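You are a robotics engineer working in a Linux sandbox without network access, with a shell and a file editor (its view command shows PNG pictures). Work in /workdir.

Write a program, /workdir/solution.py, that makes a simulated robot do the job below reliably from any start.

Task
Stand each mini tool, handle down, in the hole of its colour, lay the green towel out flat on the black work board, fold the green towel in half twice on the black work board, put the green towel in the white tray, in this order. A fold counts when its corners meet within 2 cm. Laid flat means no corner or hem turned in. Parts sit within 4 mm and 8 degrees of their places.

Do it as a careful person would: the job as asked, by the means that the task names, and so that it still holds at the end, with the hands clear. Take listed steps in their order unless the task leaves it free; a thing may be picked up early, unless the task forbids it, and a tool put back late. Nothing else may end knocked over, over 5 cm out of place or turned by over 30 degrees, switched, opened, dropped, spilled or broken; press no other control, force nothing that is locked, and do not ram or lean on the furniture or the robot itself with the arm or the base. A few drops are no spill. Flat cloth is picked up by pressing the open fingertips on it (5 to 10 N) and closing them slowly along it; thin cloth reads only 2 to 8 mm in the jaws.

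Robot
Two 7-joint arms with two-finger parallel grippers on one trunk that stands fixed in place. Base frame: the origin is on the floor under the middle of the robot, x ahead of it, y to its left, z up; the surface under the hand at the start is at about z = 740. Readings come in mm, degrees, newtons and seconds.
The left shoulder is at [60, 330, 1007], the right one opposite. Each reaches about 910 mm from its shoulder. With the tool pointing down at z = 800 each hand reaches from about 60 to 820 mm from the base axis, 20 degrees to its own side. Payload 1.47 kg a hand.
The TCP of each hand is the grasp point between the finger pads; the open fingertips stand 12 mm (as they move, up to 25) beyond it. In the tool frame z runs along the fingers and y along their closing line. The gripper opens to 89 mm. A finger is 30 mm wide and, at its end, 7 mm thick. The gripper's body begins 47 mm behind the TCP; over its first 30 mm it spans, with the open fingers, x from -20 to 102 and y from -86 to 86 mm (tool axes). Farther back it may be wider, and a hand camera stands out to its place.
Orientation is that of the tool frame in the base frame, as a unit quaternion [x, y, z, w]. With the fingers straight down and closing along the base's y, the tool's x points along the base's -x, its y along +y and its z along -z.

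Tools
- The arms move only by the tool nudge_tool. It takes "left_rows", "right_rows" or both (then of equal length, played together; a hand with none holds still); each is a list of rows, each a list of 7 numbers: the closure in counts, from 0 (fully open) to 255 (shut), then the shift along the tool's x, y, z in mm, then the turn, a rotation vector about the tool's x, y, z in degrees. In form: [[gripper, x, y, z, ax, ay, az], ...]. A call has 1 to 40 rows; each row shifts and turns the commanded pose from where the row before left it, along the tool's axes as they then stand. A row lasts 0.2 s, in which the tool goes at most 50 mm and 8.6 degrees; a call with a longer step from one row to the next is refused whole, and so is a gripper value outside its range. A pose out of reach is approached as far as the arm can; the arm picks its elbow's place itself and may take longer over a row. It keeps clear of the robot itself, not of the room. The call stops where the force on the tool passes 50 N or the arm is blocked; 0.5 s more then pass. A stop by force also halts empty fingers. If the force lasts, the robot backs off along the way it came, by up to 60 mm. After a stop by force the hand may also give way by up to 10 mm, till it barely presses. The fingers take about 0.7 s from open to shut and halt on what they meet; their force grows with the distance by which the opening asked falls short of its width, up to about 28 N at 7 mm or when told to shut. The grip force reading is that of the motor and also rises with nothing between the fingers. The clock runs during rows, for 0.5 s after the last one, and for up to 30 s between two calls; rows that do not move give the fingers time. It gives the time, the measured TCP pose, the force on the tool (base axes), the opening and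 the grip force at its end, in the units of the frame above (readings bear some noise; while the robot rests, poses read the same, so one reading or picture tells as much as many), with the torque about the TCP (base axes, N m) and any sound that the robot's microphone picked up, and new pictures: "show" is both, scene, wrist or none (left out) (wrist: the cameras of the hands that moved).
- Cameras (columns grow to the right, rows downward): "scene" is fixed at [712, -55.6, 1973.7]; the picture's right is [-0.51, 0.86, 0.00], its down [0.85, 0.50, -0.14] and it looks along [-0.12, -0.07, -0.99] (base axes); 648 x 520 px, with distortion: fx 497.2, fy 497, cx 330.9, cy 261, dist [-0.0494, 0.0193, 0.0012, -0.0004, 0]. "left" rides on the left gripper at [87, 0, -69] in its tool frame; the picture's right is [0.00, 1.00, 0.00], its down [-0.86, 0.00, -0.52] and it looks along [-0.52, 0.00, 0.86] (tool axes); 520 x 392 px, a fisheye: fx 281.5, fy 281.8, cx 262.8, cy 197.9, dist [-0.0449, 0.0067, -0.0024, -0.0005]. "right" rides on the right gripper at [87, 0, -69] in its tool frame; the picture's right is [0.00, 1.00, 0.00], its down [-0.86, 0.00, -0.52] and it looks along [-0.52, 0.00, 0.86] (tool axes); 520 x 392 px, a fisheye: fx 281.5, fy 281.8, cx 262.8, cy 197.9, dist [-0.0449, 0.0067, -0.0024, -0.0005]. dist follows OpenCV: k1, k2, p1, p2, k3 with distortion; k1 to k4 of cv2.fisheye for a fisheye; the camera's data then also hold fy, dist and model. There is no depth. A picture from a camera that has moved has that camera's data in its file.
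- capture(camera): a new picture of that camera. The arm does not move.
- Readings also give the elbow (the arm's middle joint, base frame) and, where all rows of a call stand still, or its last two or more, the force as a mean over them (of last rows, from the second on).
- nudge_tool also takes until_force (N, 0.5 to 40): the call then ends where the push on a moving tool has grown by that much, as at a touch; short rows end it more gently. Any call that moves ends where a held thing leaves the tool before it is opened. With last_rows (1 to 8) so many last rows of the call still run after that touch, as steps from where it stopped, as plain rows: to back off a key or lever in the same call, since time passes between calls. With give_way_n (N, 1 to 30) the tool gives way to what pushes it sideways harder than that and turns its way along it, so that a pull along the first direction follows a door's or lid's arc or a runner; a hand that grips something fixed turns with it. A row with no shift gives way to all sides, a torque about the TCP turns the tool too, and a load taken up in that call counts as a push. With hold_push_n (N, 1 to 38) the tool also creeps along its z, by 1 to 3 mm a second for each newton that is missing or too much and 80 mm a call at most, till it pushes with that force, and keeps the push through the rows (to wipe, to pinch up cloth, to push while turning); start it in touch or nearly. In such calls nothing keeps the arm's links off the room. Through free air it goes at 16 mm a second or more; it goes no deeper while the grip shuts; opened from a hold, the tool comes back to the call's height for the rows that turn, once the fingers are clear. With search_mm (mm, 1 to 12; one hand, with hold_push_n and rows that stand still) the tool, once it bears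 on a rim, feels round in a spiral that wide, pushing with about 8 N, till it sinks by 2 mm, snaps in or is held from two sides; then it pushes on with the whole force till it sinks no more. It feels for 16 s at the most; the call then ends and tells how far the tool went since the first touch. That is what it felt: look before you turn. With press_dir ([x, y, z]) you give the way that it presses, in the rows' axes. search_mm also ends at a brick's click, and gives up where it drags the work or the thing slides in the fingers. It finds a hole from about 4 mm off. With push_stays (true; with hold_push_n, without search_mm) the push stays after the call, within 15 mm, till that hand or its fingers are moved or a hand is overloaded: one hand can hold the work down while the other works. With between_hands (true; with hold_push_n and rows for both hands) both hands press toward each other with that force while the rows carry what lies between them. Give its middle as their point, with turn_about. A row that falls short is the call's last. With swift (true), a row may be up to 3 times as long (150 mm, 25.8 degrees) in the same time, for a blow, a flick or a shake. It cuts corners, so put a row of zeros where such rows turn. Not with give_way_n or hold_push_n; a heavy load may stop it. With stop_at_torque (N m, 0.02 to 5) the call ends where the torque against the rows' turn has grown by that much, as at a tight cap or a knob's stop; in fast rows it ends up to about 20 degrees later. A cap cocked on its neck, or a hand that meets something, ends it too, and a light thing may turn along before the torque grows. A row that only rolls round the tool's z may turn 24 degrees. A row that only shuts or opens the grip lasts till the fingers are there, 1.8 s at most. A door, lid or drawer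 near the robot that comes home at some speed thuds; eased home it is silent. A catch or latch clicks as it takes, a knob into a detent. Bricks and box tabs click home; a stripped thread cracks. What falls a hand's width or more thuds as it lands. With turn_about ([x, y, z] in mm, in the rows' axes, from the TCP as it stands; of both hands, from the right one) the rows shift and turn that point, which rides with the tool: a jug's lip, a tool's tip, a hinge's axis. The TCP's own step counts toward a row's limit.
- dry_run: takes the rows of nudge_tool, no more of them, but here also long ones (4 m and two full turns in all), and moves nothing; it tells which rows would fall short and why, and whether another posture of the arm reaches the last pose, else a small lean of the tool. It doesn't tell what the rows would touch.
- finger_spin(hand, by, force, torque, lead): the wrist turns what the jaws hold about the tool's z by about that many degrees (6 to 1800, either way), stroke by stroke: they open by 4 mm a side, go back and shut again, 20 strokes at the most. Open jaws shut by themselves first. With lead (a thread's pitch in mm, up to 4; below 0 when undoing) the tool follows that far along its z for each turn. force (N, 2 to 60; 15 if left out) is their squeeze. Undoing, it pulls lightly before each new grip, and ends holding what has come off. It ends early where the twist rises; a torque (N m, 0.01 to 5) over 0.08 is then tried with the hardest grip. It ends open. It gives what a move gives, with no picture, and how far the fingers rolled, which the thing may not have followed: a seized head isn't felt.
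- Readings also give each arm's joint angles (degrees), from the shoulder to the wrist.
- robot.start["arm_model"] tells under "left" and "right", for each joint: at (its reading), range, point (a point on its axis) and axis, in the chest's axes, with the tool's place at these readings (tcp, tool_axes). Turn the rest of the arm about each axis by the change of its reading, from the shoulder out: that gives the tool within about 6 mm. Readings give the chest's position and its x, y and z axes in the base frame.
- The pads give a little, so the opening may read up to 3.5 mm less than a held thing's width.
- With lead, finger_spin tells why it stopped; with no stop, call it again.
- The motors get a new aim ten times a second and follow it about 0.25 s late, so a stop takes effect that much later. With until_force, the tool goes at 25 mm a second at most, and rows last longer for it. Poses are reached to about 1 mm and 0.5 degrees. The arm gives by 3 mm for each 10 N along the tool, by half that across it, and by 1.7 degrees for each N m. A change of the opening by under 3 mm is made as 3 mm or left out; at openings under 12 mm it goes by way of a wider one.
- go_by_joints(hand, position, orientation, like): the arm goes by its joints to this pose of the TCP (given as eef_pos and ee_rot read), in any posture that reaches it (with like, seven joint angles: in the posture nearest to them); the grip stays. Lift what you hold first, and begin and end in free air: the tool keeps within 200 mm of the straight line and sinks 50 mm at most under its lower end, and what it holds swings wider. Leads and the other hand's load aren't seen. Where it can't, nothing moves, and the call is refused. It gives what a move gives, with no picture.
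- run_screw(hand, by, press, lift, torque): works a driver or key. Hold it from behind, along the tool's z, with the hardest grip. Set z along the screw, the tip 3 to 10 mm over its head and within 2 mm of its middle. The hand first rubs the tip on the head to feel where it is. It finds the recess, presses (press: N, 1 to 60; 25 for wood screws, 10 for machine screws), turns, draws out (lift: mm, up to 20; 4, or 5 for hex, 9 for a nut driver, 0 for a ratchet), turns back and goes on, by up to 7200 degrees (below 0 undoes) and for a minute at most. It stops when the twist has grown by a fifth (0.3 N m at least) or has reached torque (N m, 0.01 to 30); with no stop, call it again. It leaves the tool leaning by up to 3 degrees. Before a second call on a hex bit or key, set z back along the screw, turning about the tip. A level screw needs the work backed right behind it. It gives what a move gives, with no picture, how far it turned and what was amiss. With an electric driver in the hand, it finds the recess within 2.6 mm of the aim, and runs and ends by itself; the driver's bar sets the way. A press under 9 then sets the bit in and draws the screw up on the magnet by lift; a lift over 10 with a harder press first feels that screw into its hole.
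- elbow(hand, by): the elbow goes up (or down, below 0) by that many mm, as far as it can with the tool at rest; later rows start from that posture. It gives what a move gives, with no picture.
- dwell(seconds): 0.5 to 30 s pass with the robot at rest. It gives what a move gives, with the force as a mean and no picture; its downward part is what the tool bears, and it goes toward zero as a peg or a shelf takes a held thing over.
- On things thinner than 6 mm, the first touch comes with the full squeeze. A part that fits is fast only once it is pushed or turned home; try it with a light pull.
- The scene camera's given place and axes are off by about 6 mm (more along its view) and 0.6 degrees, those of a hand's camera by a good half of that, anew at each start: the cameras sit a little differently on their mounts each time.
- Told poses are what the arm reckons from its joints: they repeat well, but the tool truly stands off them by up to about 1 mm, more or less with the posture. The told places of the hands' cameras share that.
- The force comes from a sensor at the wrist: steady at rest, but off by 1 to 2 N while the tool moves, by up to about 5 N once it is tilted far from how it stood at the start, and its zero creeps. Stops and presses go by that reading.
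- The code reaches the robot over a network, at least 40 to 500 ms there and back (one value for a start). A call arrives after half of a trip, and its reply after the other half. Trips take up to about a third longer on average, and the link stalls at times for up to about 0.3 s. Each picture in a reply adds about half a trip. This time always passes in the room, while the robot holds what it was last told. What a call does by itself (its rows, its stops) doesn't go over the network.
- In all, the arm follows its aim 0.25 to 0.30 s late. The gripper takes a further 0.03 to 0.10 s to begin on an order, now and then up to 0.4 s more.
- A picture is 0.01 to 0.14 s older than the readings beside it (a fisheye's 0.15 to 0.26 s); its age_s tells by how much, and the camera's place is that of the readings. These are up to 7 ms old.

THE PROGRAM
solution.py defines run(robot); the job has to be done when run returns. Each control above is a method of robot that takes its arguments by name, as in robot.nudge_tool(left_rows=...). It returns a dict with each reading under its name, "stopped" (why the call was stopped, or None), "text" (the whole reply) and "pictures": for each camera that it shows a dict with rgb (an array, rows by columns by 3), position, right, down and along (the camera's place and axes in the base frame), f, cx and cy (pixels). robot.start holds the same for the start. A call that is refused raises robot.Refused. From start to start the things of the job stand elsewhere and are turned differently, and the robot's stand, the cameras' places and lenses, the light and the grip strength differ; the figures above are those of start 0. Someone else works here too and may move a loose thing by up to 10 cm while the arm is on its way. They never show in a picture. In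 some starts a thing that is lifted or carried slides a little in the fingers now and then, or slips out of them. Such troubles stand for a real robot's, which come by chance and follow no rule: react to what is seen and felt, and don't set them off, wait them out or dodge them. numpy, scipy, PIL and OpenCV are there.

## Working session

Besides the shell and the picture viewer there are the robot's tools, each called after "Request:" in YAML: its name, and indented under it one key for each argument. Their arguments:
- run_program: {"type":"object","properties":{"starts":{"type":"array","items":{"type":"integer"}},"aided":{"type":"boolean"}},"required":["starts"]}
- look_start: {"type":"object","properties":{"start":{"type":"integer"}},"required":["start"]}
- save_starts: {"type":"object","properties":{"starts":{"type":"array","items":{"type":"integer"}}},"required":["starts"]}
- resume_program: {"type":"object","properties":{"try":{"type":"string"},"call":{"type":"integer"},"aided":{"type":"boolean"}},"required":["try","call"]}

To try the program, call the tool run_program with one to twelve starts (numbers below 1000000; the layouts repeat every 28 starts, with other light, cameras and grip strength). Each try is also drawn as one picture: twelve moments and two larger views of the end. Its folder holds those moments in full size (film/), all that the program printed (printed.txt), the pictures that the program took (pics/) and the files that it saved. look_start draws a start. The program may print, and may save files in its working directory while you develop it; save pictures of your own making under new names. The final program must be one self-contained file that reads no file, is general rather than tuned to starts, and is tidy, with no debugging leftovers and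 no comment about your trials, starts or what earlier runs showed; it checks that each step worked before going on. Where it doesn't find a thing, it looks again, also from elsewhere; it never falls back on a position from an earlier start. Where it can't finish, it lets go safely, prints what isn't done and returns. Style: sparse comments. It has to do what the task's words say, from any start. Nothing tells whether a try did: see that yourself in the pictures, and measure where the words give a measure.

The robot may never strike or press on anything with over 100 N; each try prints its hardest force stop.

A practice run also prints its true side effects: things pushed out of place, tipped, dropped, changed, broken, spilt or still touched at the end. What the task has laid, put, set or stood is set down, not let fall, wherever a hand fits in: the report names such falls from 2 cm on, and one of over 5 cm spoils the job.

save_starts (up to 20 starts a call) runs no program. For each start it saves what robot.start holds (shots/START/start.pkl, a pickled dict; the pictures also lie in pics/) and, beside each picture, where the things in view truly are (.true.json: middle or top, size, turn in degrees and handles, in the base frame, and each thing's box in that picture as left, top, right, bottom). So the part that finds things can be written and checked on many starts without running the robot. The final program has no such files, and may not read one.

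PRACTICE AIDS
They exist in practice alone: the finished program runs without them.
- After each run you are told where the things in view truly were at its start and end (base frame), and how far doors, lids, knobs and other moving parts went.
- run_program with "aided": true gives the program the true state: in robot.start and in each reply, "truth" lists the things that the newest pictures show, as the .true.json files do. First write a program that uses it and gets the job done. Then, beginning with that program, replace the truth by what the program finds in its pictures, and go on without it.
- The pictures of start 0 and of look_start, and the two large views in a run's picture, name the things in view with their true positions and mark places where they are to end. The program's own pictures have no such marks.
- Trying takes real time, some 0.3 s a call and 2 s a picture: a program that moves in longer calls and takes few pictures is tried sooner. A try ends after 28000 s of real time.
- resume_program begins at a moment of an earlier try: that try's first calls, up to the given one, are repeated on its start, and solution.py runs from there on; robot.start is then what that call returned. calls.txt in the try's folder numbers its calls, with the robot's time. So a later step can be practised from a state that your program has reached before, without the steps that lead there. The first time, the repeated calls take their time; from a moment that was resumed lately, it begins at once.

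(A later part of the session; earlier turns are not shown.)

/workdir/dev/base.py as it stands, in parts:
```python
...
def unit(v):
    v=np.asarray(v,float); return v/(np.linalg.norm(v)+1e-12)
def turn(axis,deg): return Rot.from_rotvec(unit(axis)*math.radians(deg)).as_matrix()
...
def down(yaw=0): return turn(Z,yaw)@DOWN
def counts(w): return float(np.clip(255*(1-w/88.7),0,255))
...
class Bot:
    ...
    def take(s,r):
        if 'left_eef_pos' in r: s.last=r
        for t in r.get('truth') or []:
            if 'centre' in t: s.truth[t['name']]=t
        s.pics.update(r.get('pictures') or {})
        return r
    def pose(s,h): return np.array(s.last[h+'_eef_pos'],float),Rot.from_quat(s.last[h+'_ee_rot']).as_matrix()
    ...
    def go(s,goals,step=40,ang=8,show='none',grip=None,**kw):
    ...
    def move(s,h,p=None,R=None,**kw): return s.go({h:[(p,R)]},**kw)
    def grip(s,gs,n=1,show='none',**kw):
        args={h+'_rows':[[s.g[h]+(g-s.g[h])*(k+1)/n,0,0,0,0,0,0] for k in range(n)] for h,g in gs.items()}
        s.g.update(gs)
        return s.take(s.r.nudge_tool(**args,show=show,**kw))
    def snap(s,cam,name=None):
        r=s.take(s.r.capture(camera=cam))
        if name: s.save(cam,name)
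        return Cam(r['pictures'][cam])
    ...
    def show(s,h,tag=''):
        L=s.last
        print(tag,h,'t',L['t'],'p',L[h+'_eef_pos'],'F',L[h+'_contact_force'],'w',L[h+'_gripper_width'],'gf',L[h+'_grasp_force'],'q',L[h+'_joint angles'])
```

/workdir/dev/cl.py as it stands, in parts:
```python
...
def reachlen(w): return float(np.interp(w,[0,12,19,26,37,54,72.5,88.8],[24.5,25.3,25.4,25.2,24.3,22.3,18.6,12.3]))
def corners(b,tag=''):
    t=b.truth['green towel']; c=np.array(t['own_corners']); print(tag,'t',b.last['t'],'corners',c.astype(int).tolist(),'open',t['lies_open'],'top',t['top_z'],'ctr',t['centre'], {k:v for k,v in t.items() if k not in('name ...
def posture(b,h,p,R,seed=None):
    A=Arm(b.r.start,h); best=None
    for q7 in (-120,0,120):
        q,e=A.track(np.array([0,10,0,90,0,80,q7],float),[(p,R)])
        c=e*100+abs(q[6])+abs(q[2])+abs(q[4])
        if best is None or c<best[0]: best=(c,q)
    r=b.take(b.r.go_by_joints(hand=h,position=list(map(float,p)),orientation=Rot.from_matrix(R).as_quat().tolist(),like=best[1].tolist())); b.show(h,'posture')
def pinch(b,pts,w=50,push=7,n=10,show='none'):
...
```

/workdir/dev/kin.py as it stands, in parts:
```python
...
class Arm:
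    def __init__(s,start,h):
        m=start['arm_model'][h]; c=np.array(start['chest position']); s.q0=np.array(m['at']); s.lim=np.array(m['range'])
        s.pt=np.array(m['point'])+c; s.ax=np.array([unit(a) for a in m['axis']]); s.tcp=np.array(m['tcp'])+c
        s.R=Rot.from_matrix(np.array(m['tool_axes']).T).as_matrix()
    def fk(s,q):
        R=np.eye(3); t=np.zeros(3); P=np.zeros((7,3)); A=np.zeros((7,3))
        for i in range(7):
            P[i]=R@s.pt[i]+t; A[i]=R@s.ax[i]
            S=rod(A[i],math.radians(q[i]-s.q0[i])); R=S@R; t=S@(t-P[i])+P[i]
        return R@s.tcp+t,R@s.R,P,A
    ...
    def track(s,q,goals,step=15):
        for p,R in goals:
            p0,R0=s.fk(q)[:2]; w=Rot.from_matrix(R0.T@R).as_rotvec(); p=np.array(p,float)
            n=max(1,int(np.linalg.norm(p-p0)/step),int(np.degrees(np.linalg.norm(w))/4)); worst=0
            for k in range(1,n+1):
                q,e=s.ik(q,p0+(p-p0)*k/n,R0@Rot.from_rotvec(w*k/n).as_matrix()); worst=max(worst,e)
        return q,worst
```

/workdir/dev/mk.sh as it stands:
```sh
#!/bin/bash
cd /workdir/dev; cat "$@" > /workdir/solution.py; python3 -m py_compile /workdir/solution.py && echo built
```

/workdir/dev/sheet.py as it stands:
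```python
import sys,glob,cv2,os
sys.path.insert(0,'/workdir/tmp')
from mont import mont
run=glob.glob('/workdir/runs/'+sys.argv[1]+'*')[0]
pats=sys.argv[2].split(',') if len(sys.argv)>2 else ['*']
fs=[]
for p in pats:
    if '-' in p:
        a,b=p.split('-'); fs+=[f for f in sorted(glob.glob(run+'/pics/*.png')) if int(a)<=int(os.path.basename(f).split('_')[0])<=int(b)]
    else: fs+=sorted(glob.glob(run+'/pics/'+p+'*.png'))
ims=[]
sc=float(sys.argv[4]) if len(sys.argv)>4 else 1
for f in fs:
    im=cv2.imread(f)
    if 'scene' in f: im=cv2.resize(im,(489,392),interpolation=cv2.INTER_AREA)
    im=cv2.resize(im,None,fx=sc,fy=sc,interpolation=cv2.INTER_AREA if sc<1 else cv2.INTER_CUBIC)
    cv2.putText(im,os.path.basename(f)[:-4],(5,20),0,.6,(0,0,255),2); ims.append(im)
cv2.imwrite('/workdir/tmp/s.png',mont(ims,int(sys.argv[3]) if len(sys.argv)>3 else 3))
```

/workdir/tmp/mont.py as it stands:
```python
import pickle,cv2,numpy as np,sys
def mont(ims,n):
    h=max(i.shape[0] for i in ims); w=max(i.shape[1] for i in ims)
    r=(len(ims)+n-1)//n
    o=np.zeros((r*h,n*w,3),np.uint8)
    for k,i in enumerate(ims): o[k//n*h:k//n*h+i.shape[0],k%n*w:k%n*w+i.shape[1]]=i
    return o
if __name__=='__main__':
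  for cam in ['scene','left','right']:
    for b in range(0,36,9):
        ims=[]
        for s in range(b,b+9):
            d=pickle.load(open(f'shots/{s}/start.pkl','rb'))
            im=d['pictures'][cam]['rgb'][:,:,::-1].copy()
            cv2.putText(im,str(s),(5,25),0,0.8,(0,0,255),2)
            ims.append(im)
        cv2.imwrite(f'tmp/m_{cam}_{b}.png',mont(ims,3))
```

View /workdir/tmp/s.png

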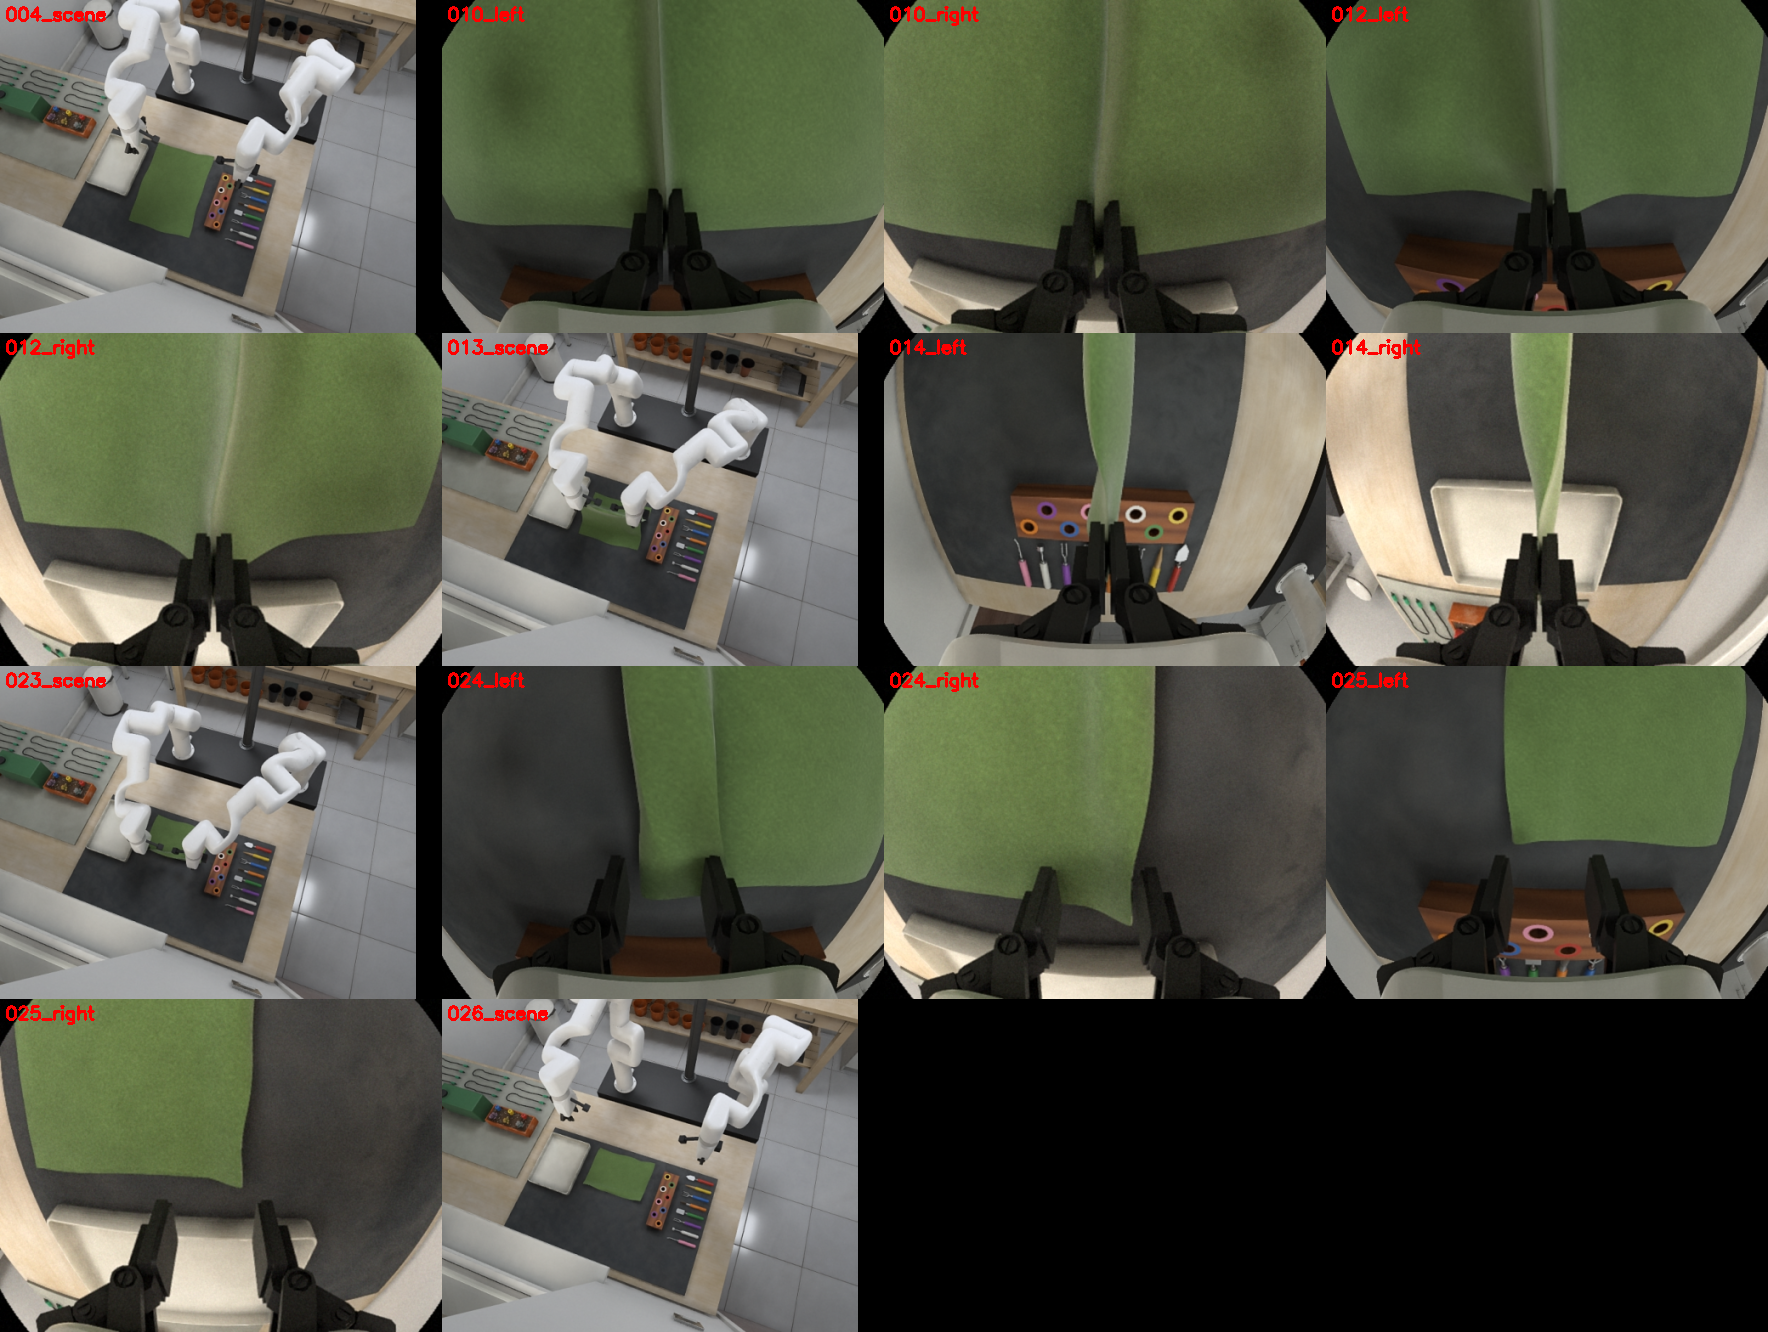

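```bash
cd /workdir/dev; cat >> cl.py <<'E'
def armof(b,h):
    if 'arm_model' in b.r.start: return Arm(b.r.start,h)
    raise SystemExit('no model')
def solve(A,p,R,seed):
    return A.track(np.array(seed,float),[(p,R)])
def joints(b,h,p,R,q):
    b.take(b.r.go_by_joints(hand=h,position=list(map(float,p)),orientation=Rot.from_matrix(R).as_quat().tolist(),like=list(map(float,q)))); b.show(h,'joints')
E
cat > t2.py <<'E'
from base import *
exec(open('kin.py').read())
st=pickle.load(open('../shots/20/start.pkl','rb'))
L=Arm(st,'left'); Rr=Arm(st,'right')
for s in (-100,0,100):
  for lean in (0,15,25):
    q,e=L.track([20,20,0,90,0,70,-120],[([495,s-156,775],turn(Y,-lean)@down(0))]); P=L.fk(q)[2]; print('L',s,lean,q,round(e,1),P[3],P[5])
  for seed in ([0,20,0,90,0,70,0],[-40,40,70,90,-40,70,0],[-50,60,80,90,-60,80,0]):
    q,e=Rr.track(seed,[([668,s-156,775],down(180))]); P=Rr.fk(q)[2]; print('R',s,q,round(e,1),P[3],P[5])
E
python3 t2.py
```

```text
L -100 0 [  52.8   80.3    4.1   19.8   -4.1   79.3 -125.9] 3.7 [ 237.    91.1 1004.6] [ 446.9 -190.  1020.8]
L -100 15 [  53.6   61.3    5.8   57.5  -21.6   54.7 -112.4] 0.0 [ 223.1  100.2 1101.8] [ 403.  -185.8 1005.8]
L -100 25 [  57.5   57.4    1.4   66.8  -31.4   46.4 -101.8] 0.0 [ 206.6   97.6 1120.6] [ 376.5 -181.6  992. ]
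R -100 [ 5.8 40.7  1.3 91.6 -1.2 47.7  7.6] 0.0 [ 289.5 -305.1 1194.9] [ 592.6 -266.1 1021.8]
R -100 [-29.9  54.1  49.6  88.8 -45.9  59.1  32.6] 0.0 [ 302.9 -423.3 1151.2] [ 603.9 -297.  1021.8]
R -100 [-38.2  66.4  66.9  87.2 -63.6  70.2  39.4] 0.0 [ 307.3 -462.8 1105.5] [ 609.2 -304.3 1021.8]
L 0 0 [  40.6   49.1   10.8   77.5  -10.    54.3 -126.4] 0.0 [ 247.3  156.7 1159.7] [ 449.8  -94.9 1021.8]
L 0 15 [  46.8   43.     5.    90.7  -24.    39.1 -112.1] 0.0 [ 219.6  153.7 1185.6] [ 403.4  -85.6 1005.9]
L 0 25 [ 52.8  41.1  -1.   96.1 -37.1  32.3 -98. ] 0.0 [ 201.1  145.9 1193.1] [381.  -80.8 994.1]
R 0 [13.7 44.5  3.  85.  -2.7 50.6 17.5] 0.0 [ 295.1 -269.8 1179.4] [ 595.4 -178.9 1021.8]
R 0 [-17.9  57.1  48.9  82.4 -46.   61.6  40.2] 0.0 [ 324.1 -373.5 1137.1] [ 609.9 -205.1 1021.8]
R 0 [-25.4  68.1  65.9  80.8 -63.2  71.7  46.3] 0.0 [ 333.3 -406.4 1096.3] [ 615.5 -211.  1021.8]
L 100 0 [  32.8   35.9   10.1  100.6   -8.5   44.2 -132.9] 0.0 [ 234.6  206.8 1213.9] [ 443.1   -0.4 1021.8]
L 100 15 [  40.3   31.1    3.3  111.7  -25.5   28.5 -115.5] 0.0 [ 207.7  201.1 1230.7] [ 399.5   12.6 1004.9]
L 100 25 [ 48.3  30.   -5.  115.9 -43.8  21.5 -96.3] 0.0 [ 191.   190.2 1234.5] [383.   19.5 995.1]
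R 100 [21.5 51.9  4.2 71.8 -4.  56.4 26.3] 0.0 [ 303.1 -230.  1146.8] [ 599.8  -89.6 1021.8]
R 100 [ -3.8  62.9  47.7  69.4 -45.9  66.5  45.3] 0.0 [ 338.8 -309.3 1109.2] [ 614.4 -110.  1021.8]
R 100 [ -9.8  71.7  64.4  68.  -62.6  74.8  50.3] 0.0 [ 349.2 -331.8 1077.4] [ 619.3 -114.5 1021.8]
```

```bash
cd /workdir/dev; python3 - <<'E'
import pickle
st=pickle.load(open('../shots/20/start.pkl','rb'))
open('model.py','w').write('MODEL='+repr({'arm_model':st['arm_model'],'chest position':st['chest position']})+'\n')
s=open('cl.py').read().replace("A=Arm(b.r.start,h); best","A=Arm(MODEL,h); best")
open('cl.py','w').write(s)
E
cat > e3.py <<'E'
def run(robot):
    b=Bot(robot); t0=time.time(); print(robot.start.keys())
    b.snap('scene'); c=corners(b)
    u=unit([1,0.035,0]); v=np.cross(Z,u); yaw=2
    m=c.mean(0); m[2]=753
    R={'left':turn(v,-20)@down(yaw),'right':down(yaw+180)}; P={'left':m+u*20,'right':m+u*182}
    def at(h,z,d=0): return (P[h]-R[h][:,2]*25+Z*z+v*d,R[h])
    b.move('left',[440,0,950],R['left']); b.show('left')
    A=Arm(MODEL,'right'); q,e=A.track(np.array([-30,45,45,90,-40,70,30.]),[([660,-200,900],R['right'])]); joints(b,'right',[660,-200,900],R['right'],q)
    b.go({h:[at(h,80)] for h in H})
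    pinch(b,{h:(P[h],R[h]) for h in H},n=6,show='wrist'); corners(b); print('real',time.time()-t0)
    b.go({h:[at(h,70)] for h in H},step=15,show='wrist'); corners(b)
    for h in H: b.show(h)
    b.go({h:[at(h,170)] for h in H},step=20,show='both'); corners(b)
    b.go({h:[at(h,170,-30),at(h,120,-10),at(h,70,35),at(h,30,75),at(h,10,95)] for h in H},step=15); corners(b)
    b.grip({h:counts(40) for h in H},n=2,show='wrist'); corners(b)
    b.go({h:[at(h,100,100)] for h in H},step=20,show='wrist'); corners(b)
    b.go({'left':[([450,200,1000],None)],'right':[([600,-300,950],None)]},show='both'); corners(b)
    print('real',time.time()-t0)
E
./mk.sh base.py kin.py model.py cl.py e3.py
```

```text
built
```

Request:
resume_program:
  try: "004_start20"
  call: 21
  aided: true

```text
start 20: the program ran to its end; ended at 89 s after 14 calls; force stops 0; side effects: none; picture: runs/005_start20/film.png
truly, at the start (base frame, mm): mini trowel middle [485.0, 230.0, 756.0], turned 179.0 degrees; mini dibber middle [529.0, 234.0, 756.0], turned 179.0 degrees; mini rake middle [573.0, 232.0, 758.0], turned 179.0 degrees; mini brush middle [617.0, 236.0, 756.0], turned 178.0 degrees; mini spade middle [661.0, 234.0, 756.0], turned 179.0 degrees; mini lifter middle [705.0, 233.0, 756.0], turned 179.0 degrees; mini tamper middle [749.0, 238.0, 756.0], turned 179.0 degrees; mini pick middle [793.0, 232.0, 756.0], turned 180.0 degrees; green towel middle [650.0, -157.0, 750.0], its own corners [[425.0, -15.0, 745.0], [444.0, -315.0, 752.0], [866.0, -292.0, 750.0], [846.0, 7.0, 750.0]], 100% lying open; black work board top [725.0, -135.0, 749.0], turned -90.0 degrees; tray top [625.0, -460.0, 753.0], turned -90.0 degrees; black work board middle [725.0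, -135.0, 744.0], turned -90.0 degrees; tool block middle [640.0, 93.0, 769.0], turned 0.0 degrees
truly, at the end (base frame, mm): mini trowel middle [485.0, 230.0, 756.0], turned 179.0 degrees; mini dibber middle [529.0, 234.0, 756.0], turned 179.0 degrees; mini rake middle [573.0, 232.0, 758.0], turned 179.0 degrees; mini brush middle [617.0, 236.0, 756.0], turned 178.0 degrees; mini spade middle [661.0, 234.0, 756.0], turned 179.0 degrees; mini lifter middle [705.0, 233.0, 756.0], turned 179.0 degrees; mini tamper middle [749.0, 238.0, 756.0], turned 179.0 degrees; mini pick middle [793.0, 232.0, 756.0], turned 180.0 degrees; green towel middle [617.0, -122.0, 763.0], its own corners [[486.0, -184.0, 750.0], [494.0, -194.0, 754.0], [619.0, -243.0, 750.0], [624.0, -87.0, 750.0]], 30% lying open; black work board top [725.0, -135.0, 749.0], turned -90.0 degrees; tray top [625.0, -460.0, 753.0], turned -90.0 degrees; white tray middle [625.0, -460.0, 764.0], turned -90.0 degrees; black work board middle [725.0, -135.0, 744.0], turned -90.0 degrees; tool block middle [640.0, 93.0, 769.0], turned 0.0 degrees
grasp_force', 'left_joint angles', 'left_elbow', 'right_eef_pos', 'right_ee_rot', 'right_contact_force', 'right_moment', 'right_gripper_width', 'right_grasp_force', 'right_joint angles', 'right_elbow', "left joints allow a turn about the tool's z of", "right joints allow a turn about the tool's z of", 'chest position', 'chest axes', 'truth', 'pictures', 'arm_model'])
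 t 52.1 corners [[469, -6, 750], [480, -303, 754], [489, -307, 750], [484, -9, 750]] open 0.53 top 766.0 ctr [581.0, -156.0, 751.0] {}
 left t 55.4 p [439.3, -0.1, 949.3] F [-0.6, -0.1, 0.2] w 40.4 gf 0.0 q [25.6, -1.1, 20.2, 125.9, -21.1, 43.6, -118.3]
joints right t 58.8 p [660.2, -200.1, 899.9] F [0.0, 0.0, 0.0] w 40.4 gf 0.0 q [-24.8, 43.3, 52.9, 83.3, -35.2, 71.1, 29.8]
pressed left t 66.2 p [492.6, -157.5, 777.6] F [-1.4, 0.9, 5.9] w 50.8 gf 1.1 q [39.1, 43.2, 15.9, 92.1, -42.7, 40.8, -96.4]
pressed right t 66.2 p [663.5, -149.9, 774.5] F [-1.8, -1.0, 7.2] w 50.8 gf 1.6 q [-15.6, 54.8, 45.4, 83.8, -42.9, 59.3, 37.5]
pinched left t 73.9 p [494.2, -156.9, 779.1] F [-1.0, 2.1, 7.0] w 2.4 gf 20.6 q [39.0, 43.0, 15.9, 92.3, -42.8, 40.6, -96.4]
pinched right t 73.9 p [664.6, -150.3, 777.0] F [-0.3, -0.3, 6.6] w 8.4 gf 4.0 q [-15.6, 54.5, 45.3, 83.6, -42.4, 59.4, 37.4]
 t 73.9 corners [[469, -31, 751], [487, -286, 753], [504, -310, 750], [479, -34, 750]] open 0.46 top 792.0 ctr [584.0, -160.0, 753.0] {}
real 110.27249312400818
 t 75.6 corners [[465, -54, 750], [483, -262, 751], [520, -302, 750], [487, -40, 750]] open 0.43 top 833.0 ctr [586.0, -157.0, 770.0] {}
 left t 75.6 p [490.2, -155.5, 841.8] F [-0.3, 0.2, -0.1] w 2.4 gf 20.9 q [37.3, 36.6, 19.1, 92.2, -38.6, 47.3, -100.9]
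 right t 75.6 p [660.2, -149.6, 843.0] F [-0.1, 0.0, -0.1] w 2.4 gf 18.7 q [-16.4, 48.5, 47.8, 82.4, -37.4, 66.1, 35.1]
 t 77.5 corners [[476, -153, 788], [486, -167, 786], [621, -242, 750], [613, -82, 750]] open 0.17 top 937.0 ctr [616.0, -153.0, 833.0] {}
 t 81.9 corners [[488, -184, 750], [499, -191, 754], [625, -239, 750], [622, -82, 750]] open 0.29 top 793.0 ctr [617.0, -117.0, 762.0] {}
 t 83.8 corners [[486, -184, 750], [496, -193, 755], [619, -243, 750], [623, -87, 750]] open 0.3 top 794.0 ctr [617.0, -123.0, 762.0] {}
 t 86.3 corners [[486, -184, 750], [494, -194, 754], [619, -243, 750], [624, -87, 750]] open 0.3 top 794.0 ctr [617.0, -122.0, 763.0] {}
 t 88.7 corners [[486, -184, 750], [494, -194, 754], [619, -243, 750], [624, -87, 750]] open 0.3 top 794.0 ctr [617.0, -122.0, 763.0] {}
real 213.18020343780518
```

```bash
cd /workdir; python3 dev/sheet.py 005 1-99 4 0.85
```

```text
(no output)
```

View /workdir/tmp/s.png

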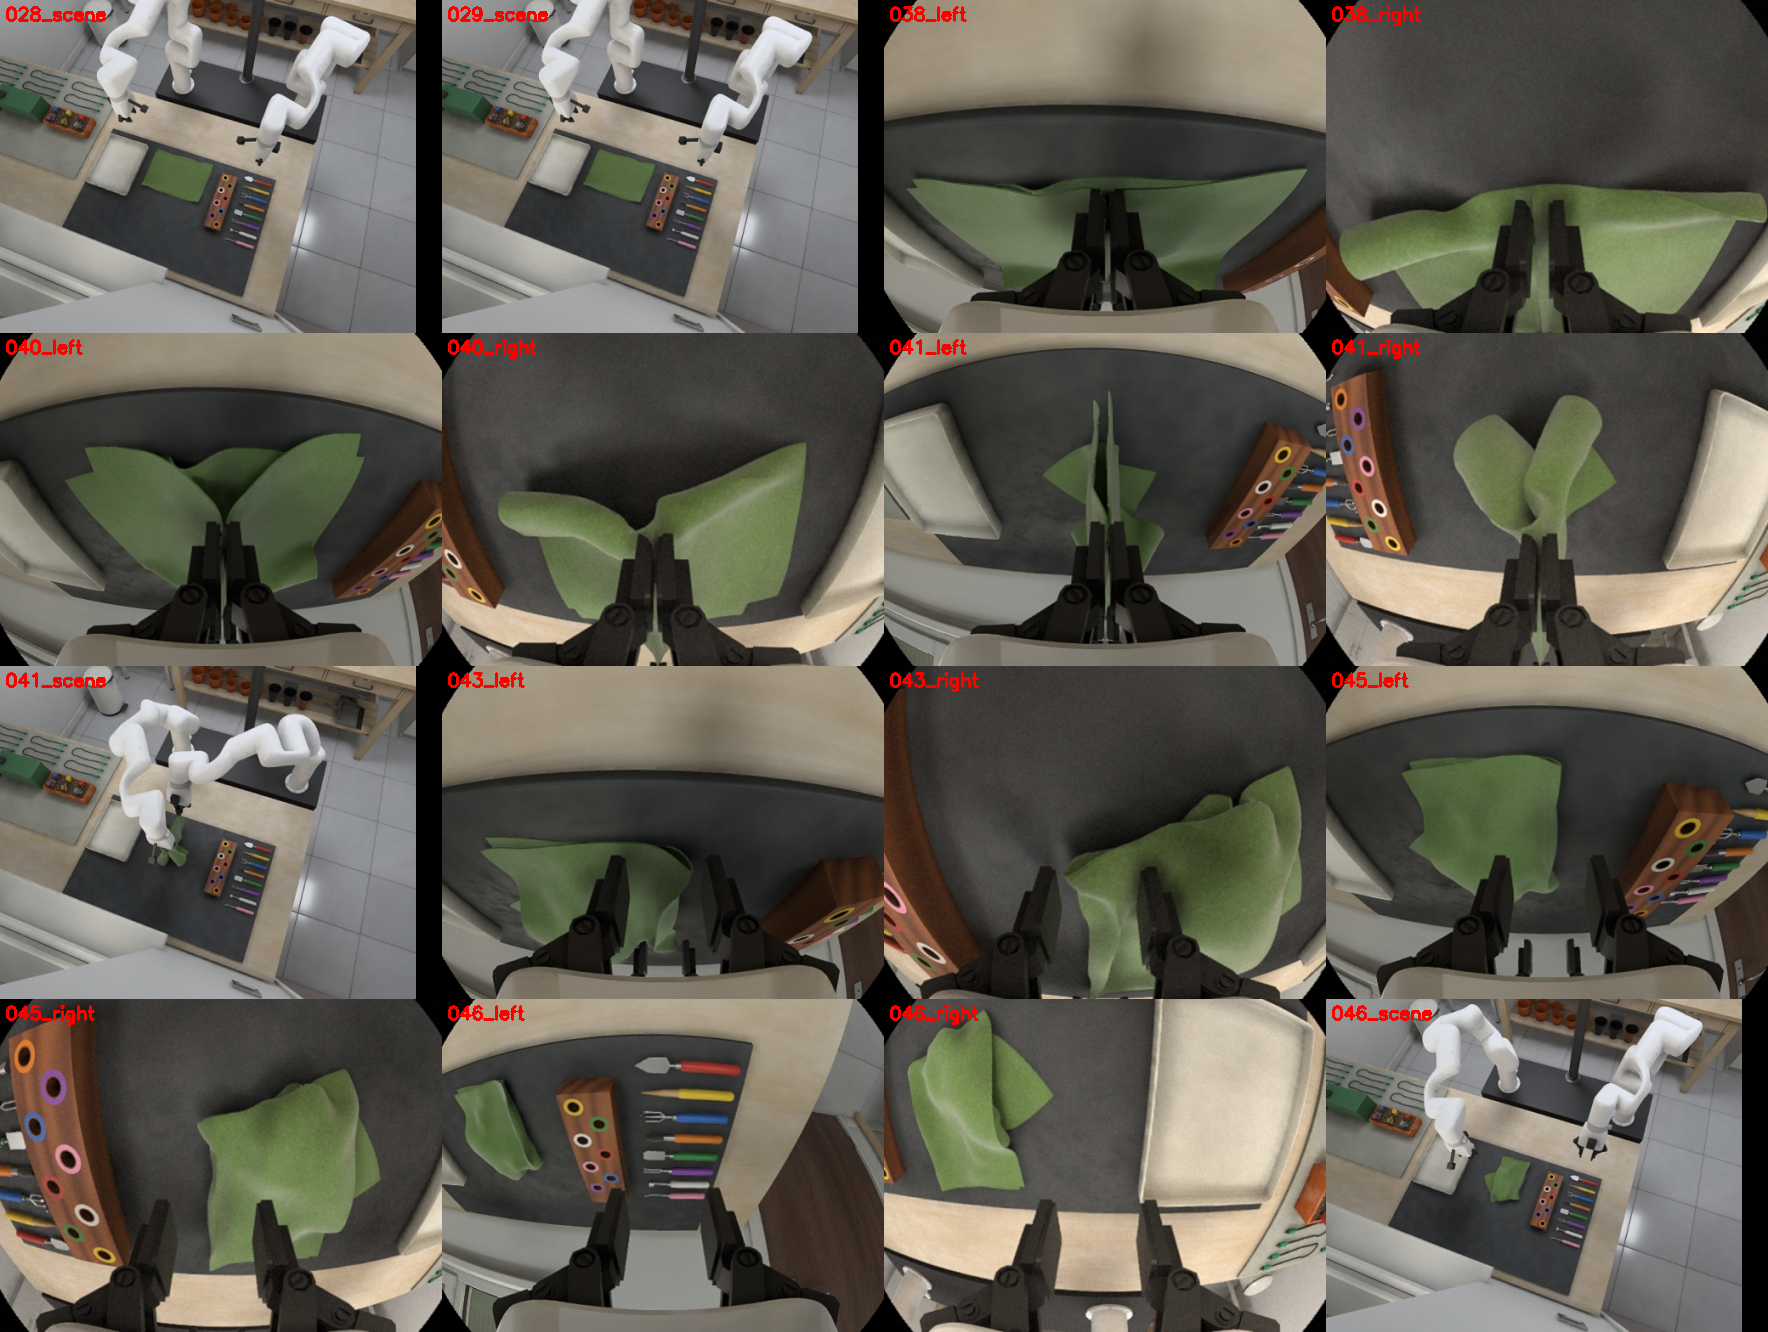

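```bash
cd /workdir/dev; cat > e4.py <<'E'
def run(robot):
    b=Bot(robot); t0=time.time()
    b.snap('right'); corners(b)
    h='right'; R=down(180); P=np.array([545,-156,752.])
    for w,push in [(50,7),(70,14),(50,3)]:
        print('TEST',w,push)
        pinch(b,{h:(P,R)},w=w,push=push,n=5); corners(b)
        b.grip({h:255},n=3); b.show(h)
        p=b.pose(h)[0]
        b.move(h,p+Z*35,step=15,show='wrist'); b.show(h); corners(b)
        b.move(h,p,step=15)
        b.grip({h:counts(w)},n=3,hold_push_n=push); corners(b)
        b.move(h,p+Z*35,step=25,show='wrist'); corners(b)
        print('real',time.time()-t0)
E
./mk.sh base.py kin.py model.py cl.py e4.py
```

```text
built
```

Request:
resume_program:
  try: "004_start20"
  call: 21
  aided: true

```text
start 20: the program ran to its end; ended at 107 s after 28 calls; force stops 0; side effects: none; picture: runs/006_start20/film.png
truly, at the start (base frame, mm): mini trowel middle [485.0, 230.0, 756.0], turned 179.0 degrees; mini dibber middle [529.0, 234.0, 756.0], turned 179.0 degrees; mini rake middle [573.0, 232.0, 758.0], turned 179.0 degrees; mini brush middle [617.0, 236.0, 756.0], turned 178.0 degrees; mini spade middle [661.0, 234.0, 756.0], turned 179.0 degrees; mini lifter middle [705.0, 233.0, 756.0], turned 179.0 degrees; mini tamper middle [749.0, 238.0, 756.0], turned 179.0 degrees; mini pick middle [793.0, 232.0, 756.0], turned 180.0 degrees; green towel middle [650.0, -157.0, 750.0], its own corners [[425.0, -15.0, 745.0], [444.0, -315.0, 752.0], [866.0, -292.0, 750.0], [846.0, 7.0, 750.0]], 100% lying open; black work board top [725.0, -135.0, 749.0], turned -90.0 degrees; tray top [625.0, -460.0, 753.0], turned -90.0 degrees; black work board middle [725.0, -135.0, 744.0], turned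 -90.0 degrees; tool block middle [640.0, 93.0, 769.0], turned 0.0 degrees
truly, at the end (base frame, mm): mini trowel middle [485.0, 230.0, 756.0], turned 179.0 degrees; mini dibber middle [529.0, 234.0, 756.0], turned 179.0 degrees; mini rake middle [573.0, 232.0, 758.0], turned 179.0 degrees; mini brush middle [617.0, 236.0, 756.0], turned 178.0 degrees; mini spade middle [661.0, 234.0, 756.0], turned 179.0 degrees; mini lifter middle [705.0, 233.0, 756.0], turned 179.0 degrees; mini tamper middle [749.0, 238.0, 756.0], turned 179.0 degrees; mini pick middle [793.0, 232.0, 756.0], turned 180.0 degrees; green towel middle [580.0, -154.0, 752.0], its own corners [[460.0, -22.0, 750.0], [473.0, -271.0, 753.0], [489.0, -298.0, 750.0], [482.0, -17.0, 750.0]], 50% lying open; black work board top [725.0, -135.0, 749.0], turned -90.0 degrees; tray top [625.0, -460.0, 753.0], turned -90.0 degrees; black work board middle [725.0, -135.0, 744.0], turned -90.0 degrees; tool block middle [640.0, 93.0, 769.0], turned 0.0 degrees; white tray middle [625.0, -460.0, 764.0], turned -90.0 degrees
52], [490, -308, 750], [484, -9, 750]] open 0.52 top 771.0 ctr [580.0, -157.0, 752.0] {}
 t 73.0 corners [[456, -28, 750], [470, -278, 752], [490, -308, 750], [484, -9, 750]] open 0.52 top 770.0 ctr [580.0, -157.0, 752.0] {}
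real 127.74879288673401
TEST 70 14
pressed right t 77.5 p [547.7, -155.4, 769.1] F [-3.3, -1.0, 14.3] w 72.4 gf 5.5 q [8.7, 26.9, 11.3, 117.3, -9.0, 36.5, 25.9]
pinched right t 85.6 p [549.8, -153.5, 776.4] F [-0.1, 1.2, 13.0] w 6.4 gf 6.6 q [8.4, 26.1, 11.7, 117.2, -8.5, 36.9, 25.4]
 t 85.6 corners [[454, -58, 750], [462, -238, 753], [476, -268, 750], [482, -44, 750]] open 0.43 top 783.0 ctr [577.0, -157.0, 753.0] {}
 right t 86.8 p [549.8, -153.6, 776.3] F [-0.6, 0.9, 14.6] w 6.4 gf 6.8 q [8.5, 26.1, 11.7, 117.2, -8.5, 36.9, 25.4]
 right t 88.6 p [545.9, -156.7, 801.8] F [0.1, 0.1, -0.2] w 3.2 gf 28.2 q [7.9, 22.5, 12.2, 117.4, -7.1, 40.7, 24.7]
 t 88.6 corners [[448, -73, 750], [457, -229, 752], [469, -261, 750], [476, -59, 750]] open 0.4 top 809.0 ctr [572.0, -160.0, 760.0] {}
 t 91.5 corners [[457, -28, 750], [469, -273, 753], [482, -301, 750], [480, -25, 750]] open 0.48 top 773.0 ctr [578.0, -158.0, 753.0] {}
  stopped: stopped in row 2 (right hand): the held thing left the tool; the commanded pose is now the measured one
 t 92.5 corners [[458, -26, 750], [469, -274, 753], [482, -301, 750], [481, -23, 750]] open 0.49 top 772.0 ctr [578.0, -158.0, 753.0] {}
real 270.7356734275818
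TEST 50 3
pressed right t 97.0 p [545.2, -155.7, 774.1] F [-1.2, -0.5, 3.9] w 50.4 gf 0.4 q [8.7, 25.7, 11.3, 118.2, -8.3, 36.5, 25.3]
pinched right t 100.3 p [545.4, -156.1, 776.5] F [-0.1, 0.0, 2.7] w 3.6 gf 28.2 q [8.7, 25.5, 11.3, 118.0, -8.2, 37.1, 25.2]
 t 100.3 corners [[456, -42, 750], [471, -252, 753], [482, -280, 750], [478, -35, 750]] open 0.45 top 781.0 ctr [577.0, -155.0, 753.0] {}
 right t 101.5 p [545.4, -156.1, 776.5] F [-0.1, -0.1, 2.7] w 3.6 gf 27.7 q [8.7, 25.5, 11.3, 118.0, -8.2, 37.1, 25.2]
 right t 102.8 p [544.2, -156.4, 810.6] F [0.0, 0.2, -0.2] w 3.6 gf 28.1 q [8.1, 21.3, 12.1, 117.6, -6.8, 41.7, 24.2]
 t 102.8 corners [[451, -54, 750], [468, -236, 753], [477, -265, 750], [473, -47, 750]] open 0.42 top 812.0 ctr [575.0, -155.0, 762.0] {}
 t 105.9 corners [[460, -22, 750], [473, -271, 753], [489, -298, 750], [482, -17, 750]] open 0.5 top 774.0 ctr [581.0, -154.0, 752.0] {}
 t 106.9 corners [[460, -22, 750], [473, -271, 753], [489, -298, 750], [482, -17, 750]] open 0.5 top 775.0 ctr [580.0, -154.0, 752.0] {}
real 348.27736806869507
```

```bash
cd /workdir; head -c 1400 runs/006_start20/printed.txt; python3 dev/sheet.py 006 1-99 4 0.85
```

```text
 t 52.1 corners [[469, -6, 750], [480, -303, 754], [489, -307, 750], [484, -9, 750]] open 0.53 top 766.0 ctr [581.0, -156.0, 751.0] {}
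TEST 50 7
pressed right t 58.6 p [545.4, -155.6, 774.2] F [-2.1, -0.7, 6.9] w 50.8 gf 1.7 q [8.3, 25.8, 11.8, 118.1, -9.0, 36.7, 26.1]
pinched right t 66.2 p [546.1, -154.7, 776.3] F [-0.9, 0.8, 7.6] w 2.8 gf 3.9 q [8.0, 25.6, 12.1, 118.1, -8.6, 36.6, 25.6]
 t 66.2 corners [[460, -35, 750], [474, -276, 754], [488, -298, 750], [483, -16, 750]] open 0.51 top 770.0 ctr [580.0, -156.0, 752.0] {}
 right t 67.5 p [546.1, -154.8, 776.3] F [-0.9, 0.8, 7.6] w 2.8 gf 3.7 q [8.0, 25.6, 12.1, 118.1, -8.6, 36.6, 25.6]
 right t 68.8 p [544.7, -156.3, 806.7] F [0.3, -0.1, -0.1] w 2.4 gf 3.5 q [7.5, 21.9, 12.8, 117.5, -7.3, 41.4, 24.6]
 t 68.8 corners [[451, -51, 750], [470, -272, 752], [488, -302, 750], [482, -16, 750]] open 0.51 top 800.0 ctr [578.0, -158.0, 756.0] {}
 t 72.0 corners [[456, -28, 750], [470, -278, 752], [490, -308, 750], [484, -9, 750]] open 0.52 top 771.0 ctr [580.0, -157.0, 752.0] {}
 t 73.0 corners [[456, -28, 750], [470, -278, 752], [490, -308, 750], [484, -9, 750]] open 0.52 top 770.0 ctr [580.0, -157.0, 752.0] {}
real 127.74879288673401
TEST 70 14
pressed right t 77.5 p [547.7, -155.4, 769.1] F [-3.3, -1.0, 14.3] w 72.4 gf 5.5 q [8.7, 26.9, 11.3, 117.3, -9.0, 36.5, 25.9]
pinched right t 85.6 p [549.8, -153.5, 776.4] F [-0.1, 1.2, 13.0] w
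```

View /workdir/tmp/s.png

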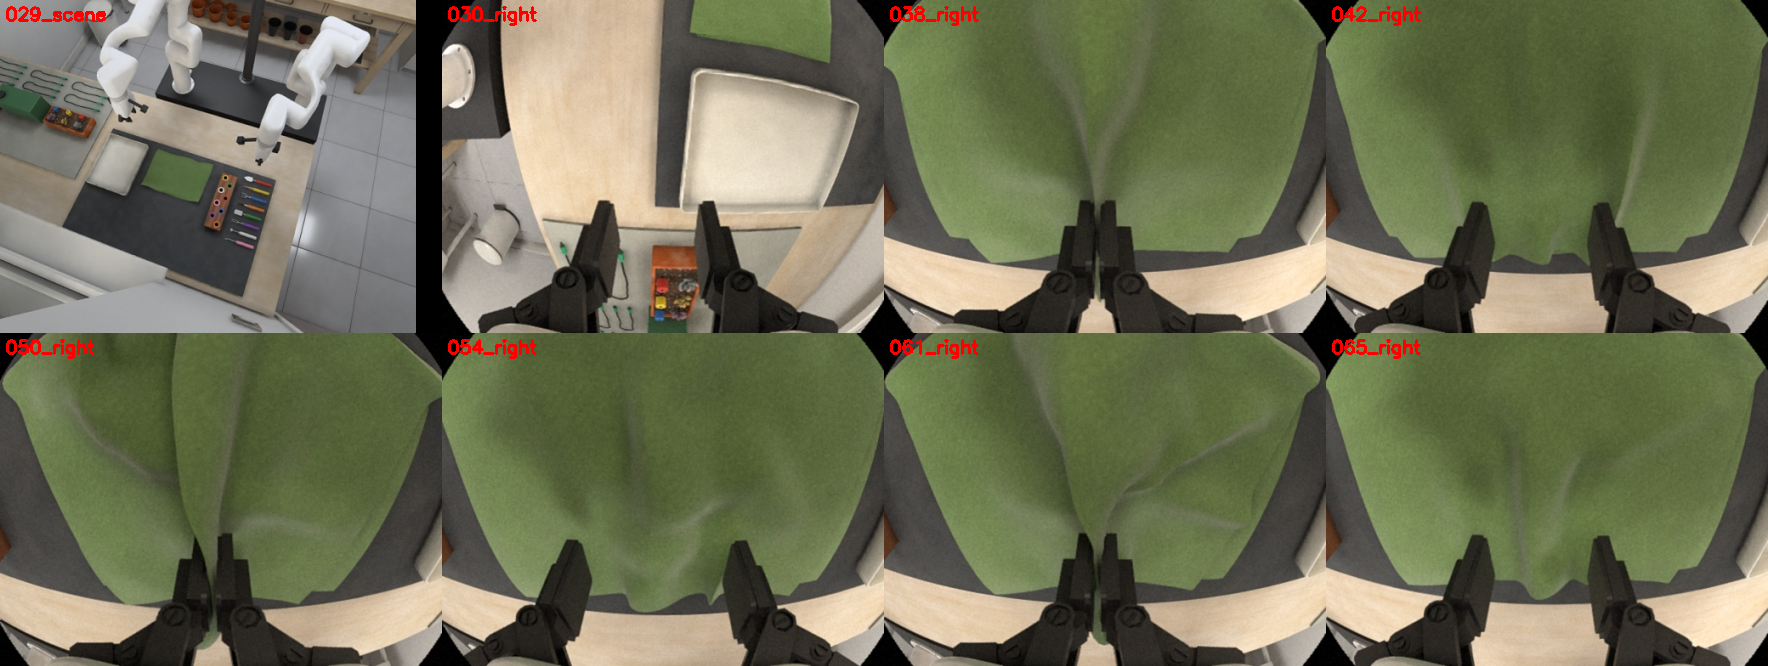

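```bash
cd /workdir/dev; cat >> cl.py <<'E'
def squeeze(b,hs,to,n,**kw):
    args={h+'_rows':[[b.g[h]+(to-b.g[h])*min(1,(k+1)/n),0.02*(-1)**k,0,0,0,0,0] for k in range(n+3)] for h in hs}
    for h in hs: b.g[h]=to
    return b.take(b.r.nudge_tool(**args,**kw))
def pinch2(b,pts,w=50,push=7,n=12,show='none'):
    def low(R,w): return reachlen(w)*(-R[2,2])+15*abs(R[2,0])
    def tcp(p,R): 
        s=np.sign(R[2,0]) if abs(R[2,0])>.05 else 0
        return np.array(p)-R[:,2]*reachlen(w)+R[:,0]*15*s
    b.go({h:[(tcp(p,R)+Z*30,R),(tcp(p,R)+Z*3,R)] for h,(p,R) in pts.items()},grip={h:counts(w) for h in pts})
    b.grip({h:counts(w) for h in pts},n=5,hold_push_n=push)
    for h in pts: b.show(h,'pressed')
    squeeze(b,list(pts),255,n,hold_push_n=push,show=show)
    for h in pts: b.show(h,'pinched')
E
cat > e5.py <<'E'
def run(robot):
    b=Bot(robot); t0=time.time()
    h='right'; R=down(182); P=np.array([580,-156,752.])
    b.move('left',[560,110,900],turn(X,-35)@down(90))
    pinch2(b,{h:(P,R)},w=72,push=16,n=14); corners(b)
    def at(z,d=0): return (P+Z*(25+z)+Y*d,R)
    b.go({h:[at(15)]},step=8); b.show(h); corners(b)
    b.go({h:[at(70)]},step=20); b.snap('left'); corners(b)
    b.go({h:[at(175)]},step=20,show='wrist'); b.snap('left'); corners(b); b.show(h)
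    b.go({h:[at(175,-40),at(125,-30),at(70,15),at(30,55),at(8,75)]},step=15); corners(b); b.snap('left')
    squeeze(b,[h],counts(40),3,show='none'); corners(b)
    b.go({h:[at(110,85)]},step=25,show='wrist'); corners(b); b.snap('left')
    print('real',time.time()-t0)
E
./mk.sh base.py kin.py model.py cl.py e5.py
```

```text
built
```

Request:
resume_program:
  try: "004_start20"
  call: 21
  aided: true

```text
start 20: the program ran to its end; ended at 77 s after 14 calls; force stops 0; side effects: none; picture: runs/007_start20/film.png
truly, at the start (base frame, mm): mini trowel middle [485.0, 230.0, 756.0], turned 179.0 degrees; mini dibber middle [529.0, 234.0, 756.0], turned 179.0 degrees; mini rake middle [573.0, 232.0, 758.0], turned 179.0 degrees; mini brush middle [617.0, 236.0, 756.0], turned 178.0 degrees; mini spade middle [661.0, 234.0, 756.0], turned 179.0 degrees; mini lifter middle [705.0, 233.0, 756.0], turned 179.0 degrees; mini tamper middle [749.0, 238.0, 756.0], turned 179.0 degrees; mini pick middle [793.0, 232.0, 756.0], turned 180.0 degrees; green towel middle [650.0, -157.0, 750.0], its own corners [[425.0, -15.0, 745.0], [444.0, -315.0, 752.0], [866.0, -292.0, 750.0], [846.0, 7.0, 750.0]], 100% lying open; black work board top [725.0, -135.0, 749.0], turned -90.0 degrees; tray top [625.0, -460.0, 753.0], turned -90.0 degrees; black work board middle [725.0, -135.0, 744.0], turned -90.0 degrees; tool block middle [640.0, 93.0, 769.0], turned 0.0 degrees
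truly, at the end (base frame, mm): mini trowel middle [485.0, 230.0, 756.0], turned 179.0 degrees; mini dibber middle [529.0, 234.0, 756.0], turned 179.0 degrees; mini rake middle [573.0, 232.0, 758.0], turned 179.0 degrees; mini brush middle [617.0, 236.0, 756.0], turned 178.0 degrees; mini spade middle [661.0, 234.0, 756.0], turned 179.0 degrees; mini lifter middle [705.0, 233.0, 756.0], turned 179.0 degrees; mini tamper middle [749.0, 238.0, 756.0], turned 179.0 degrees; mini pick middle [793.0, 232.0, 756.0], turned 180.0 degrees; green towel middle [592.0, -151.0, 767.0], its own corners [[571.0, -201.0, 774.0], [483.0, -188.0, 753.0], [523.0, -230.0, 750.0], [569.0, -162.0, 750.0]], 23% lying open; black work board top [725.0, -135.0, 749.0], turned -90.0 degrees; tray top [625.0, -460.0, 753.0], turned -90.0 degrees; tool block middle [640.0, 93.0, 769.0], turned 0.0 degrees; black work board middle [725.0, -135.0, 744.0], turned -90.0 degrees; white tray middle [625.0, -460.0, 764.0], turned -90.0 degrees
pressed right t 59.5 p [583.5, -154.7, 768.6] F [-1.8, -0.6, 15.1] w 74.4 gf 6.4 q [10.4, 31.6, 8.8, 109.3, -8.0, 39.2, 22.0]
pinched right t 63.7 p [585.7, -154.3, 776.7] F [0.5, 0.2, 16.5] w 13.6 gf 27.2 q [10.0, 30.8, 9.1, 109.2, -7.6, 39.5, 21.4]
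 t 63.7 corners [[472, -36, 750], [482, -266, 753], [491, -272, 750], [486, -39, 750]] open 0.42 top 783.0 ctr [587.0, -154.0, 753.0] {}
 right t 65.0 p [574.6, -158.4, 780.3] F [0.0, -0.1, 0.0] w 13.2 gf 26.1 q [9.6, 29.6, 9.4, 109.9, -6.6, 42.2, 21.1]
 t 65.0 corners [[464, -36, 750], [468, -269, 753], [477, -275, 750], [479, -38, 750]] open 0.42 top 784.0 ctr [576.0, -157.0, 754.0] {}
 t 66.4 corners [[467, -72, 750], [470, -220, 752], [477, -228, 750], [482, -70, 750]] open 0.33 top 842.0 ctr [579.0, -149.0, 778.0] {}
 t 68.4 corners [[580, -186, 764], [516, -174, 797], [525, -179, 750], [565, -174, 750]] open 0.13 top 945.0 ctr [590.0, -159.0, 843.0] {}
 right t 68.4 p [578.9, -156.6, 951.0] F [0.0, 0.1, -0.6] w 13.2 gf 25.8 q [8.8, 15.6, 10.9, 100.3, -3.1, 64.3, 18.9]
 t 73.1 corners [[570, -198, 776], [484, -187, 753], [523, -230, 750], [569, -162, 750]] open 0.23 top 813.0 ctr [592.0, -149.0, 767.0] {}
 t 75.2 corners [[571, -201, 774], [483, -188, 753], [523, -230, 750], [569, -162, 750]] open 0.23 top 814.0 ctr [592.0, -151.0, 767.0] {}
 t 76.9 corners [[571, -201, 774], [483, -188, 753], [523, -230, 750], [569, -162, 750]] open 0.23 top 814.0 ctr [592.0, -151.0, 767.0] {}
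real 164.98000741004944
```

```bash
cd /workdir; python3 dev/sheet.py 007 1-99 4 0.85
```

```text
(no output)
```

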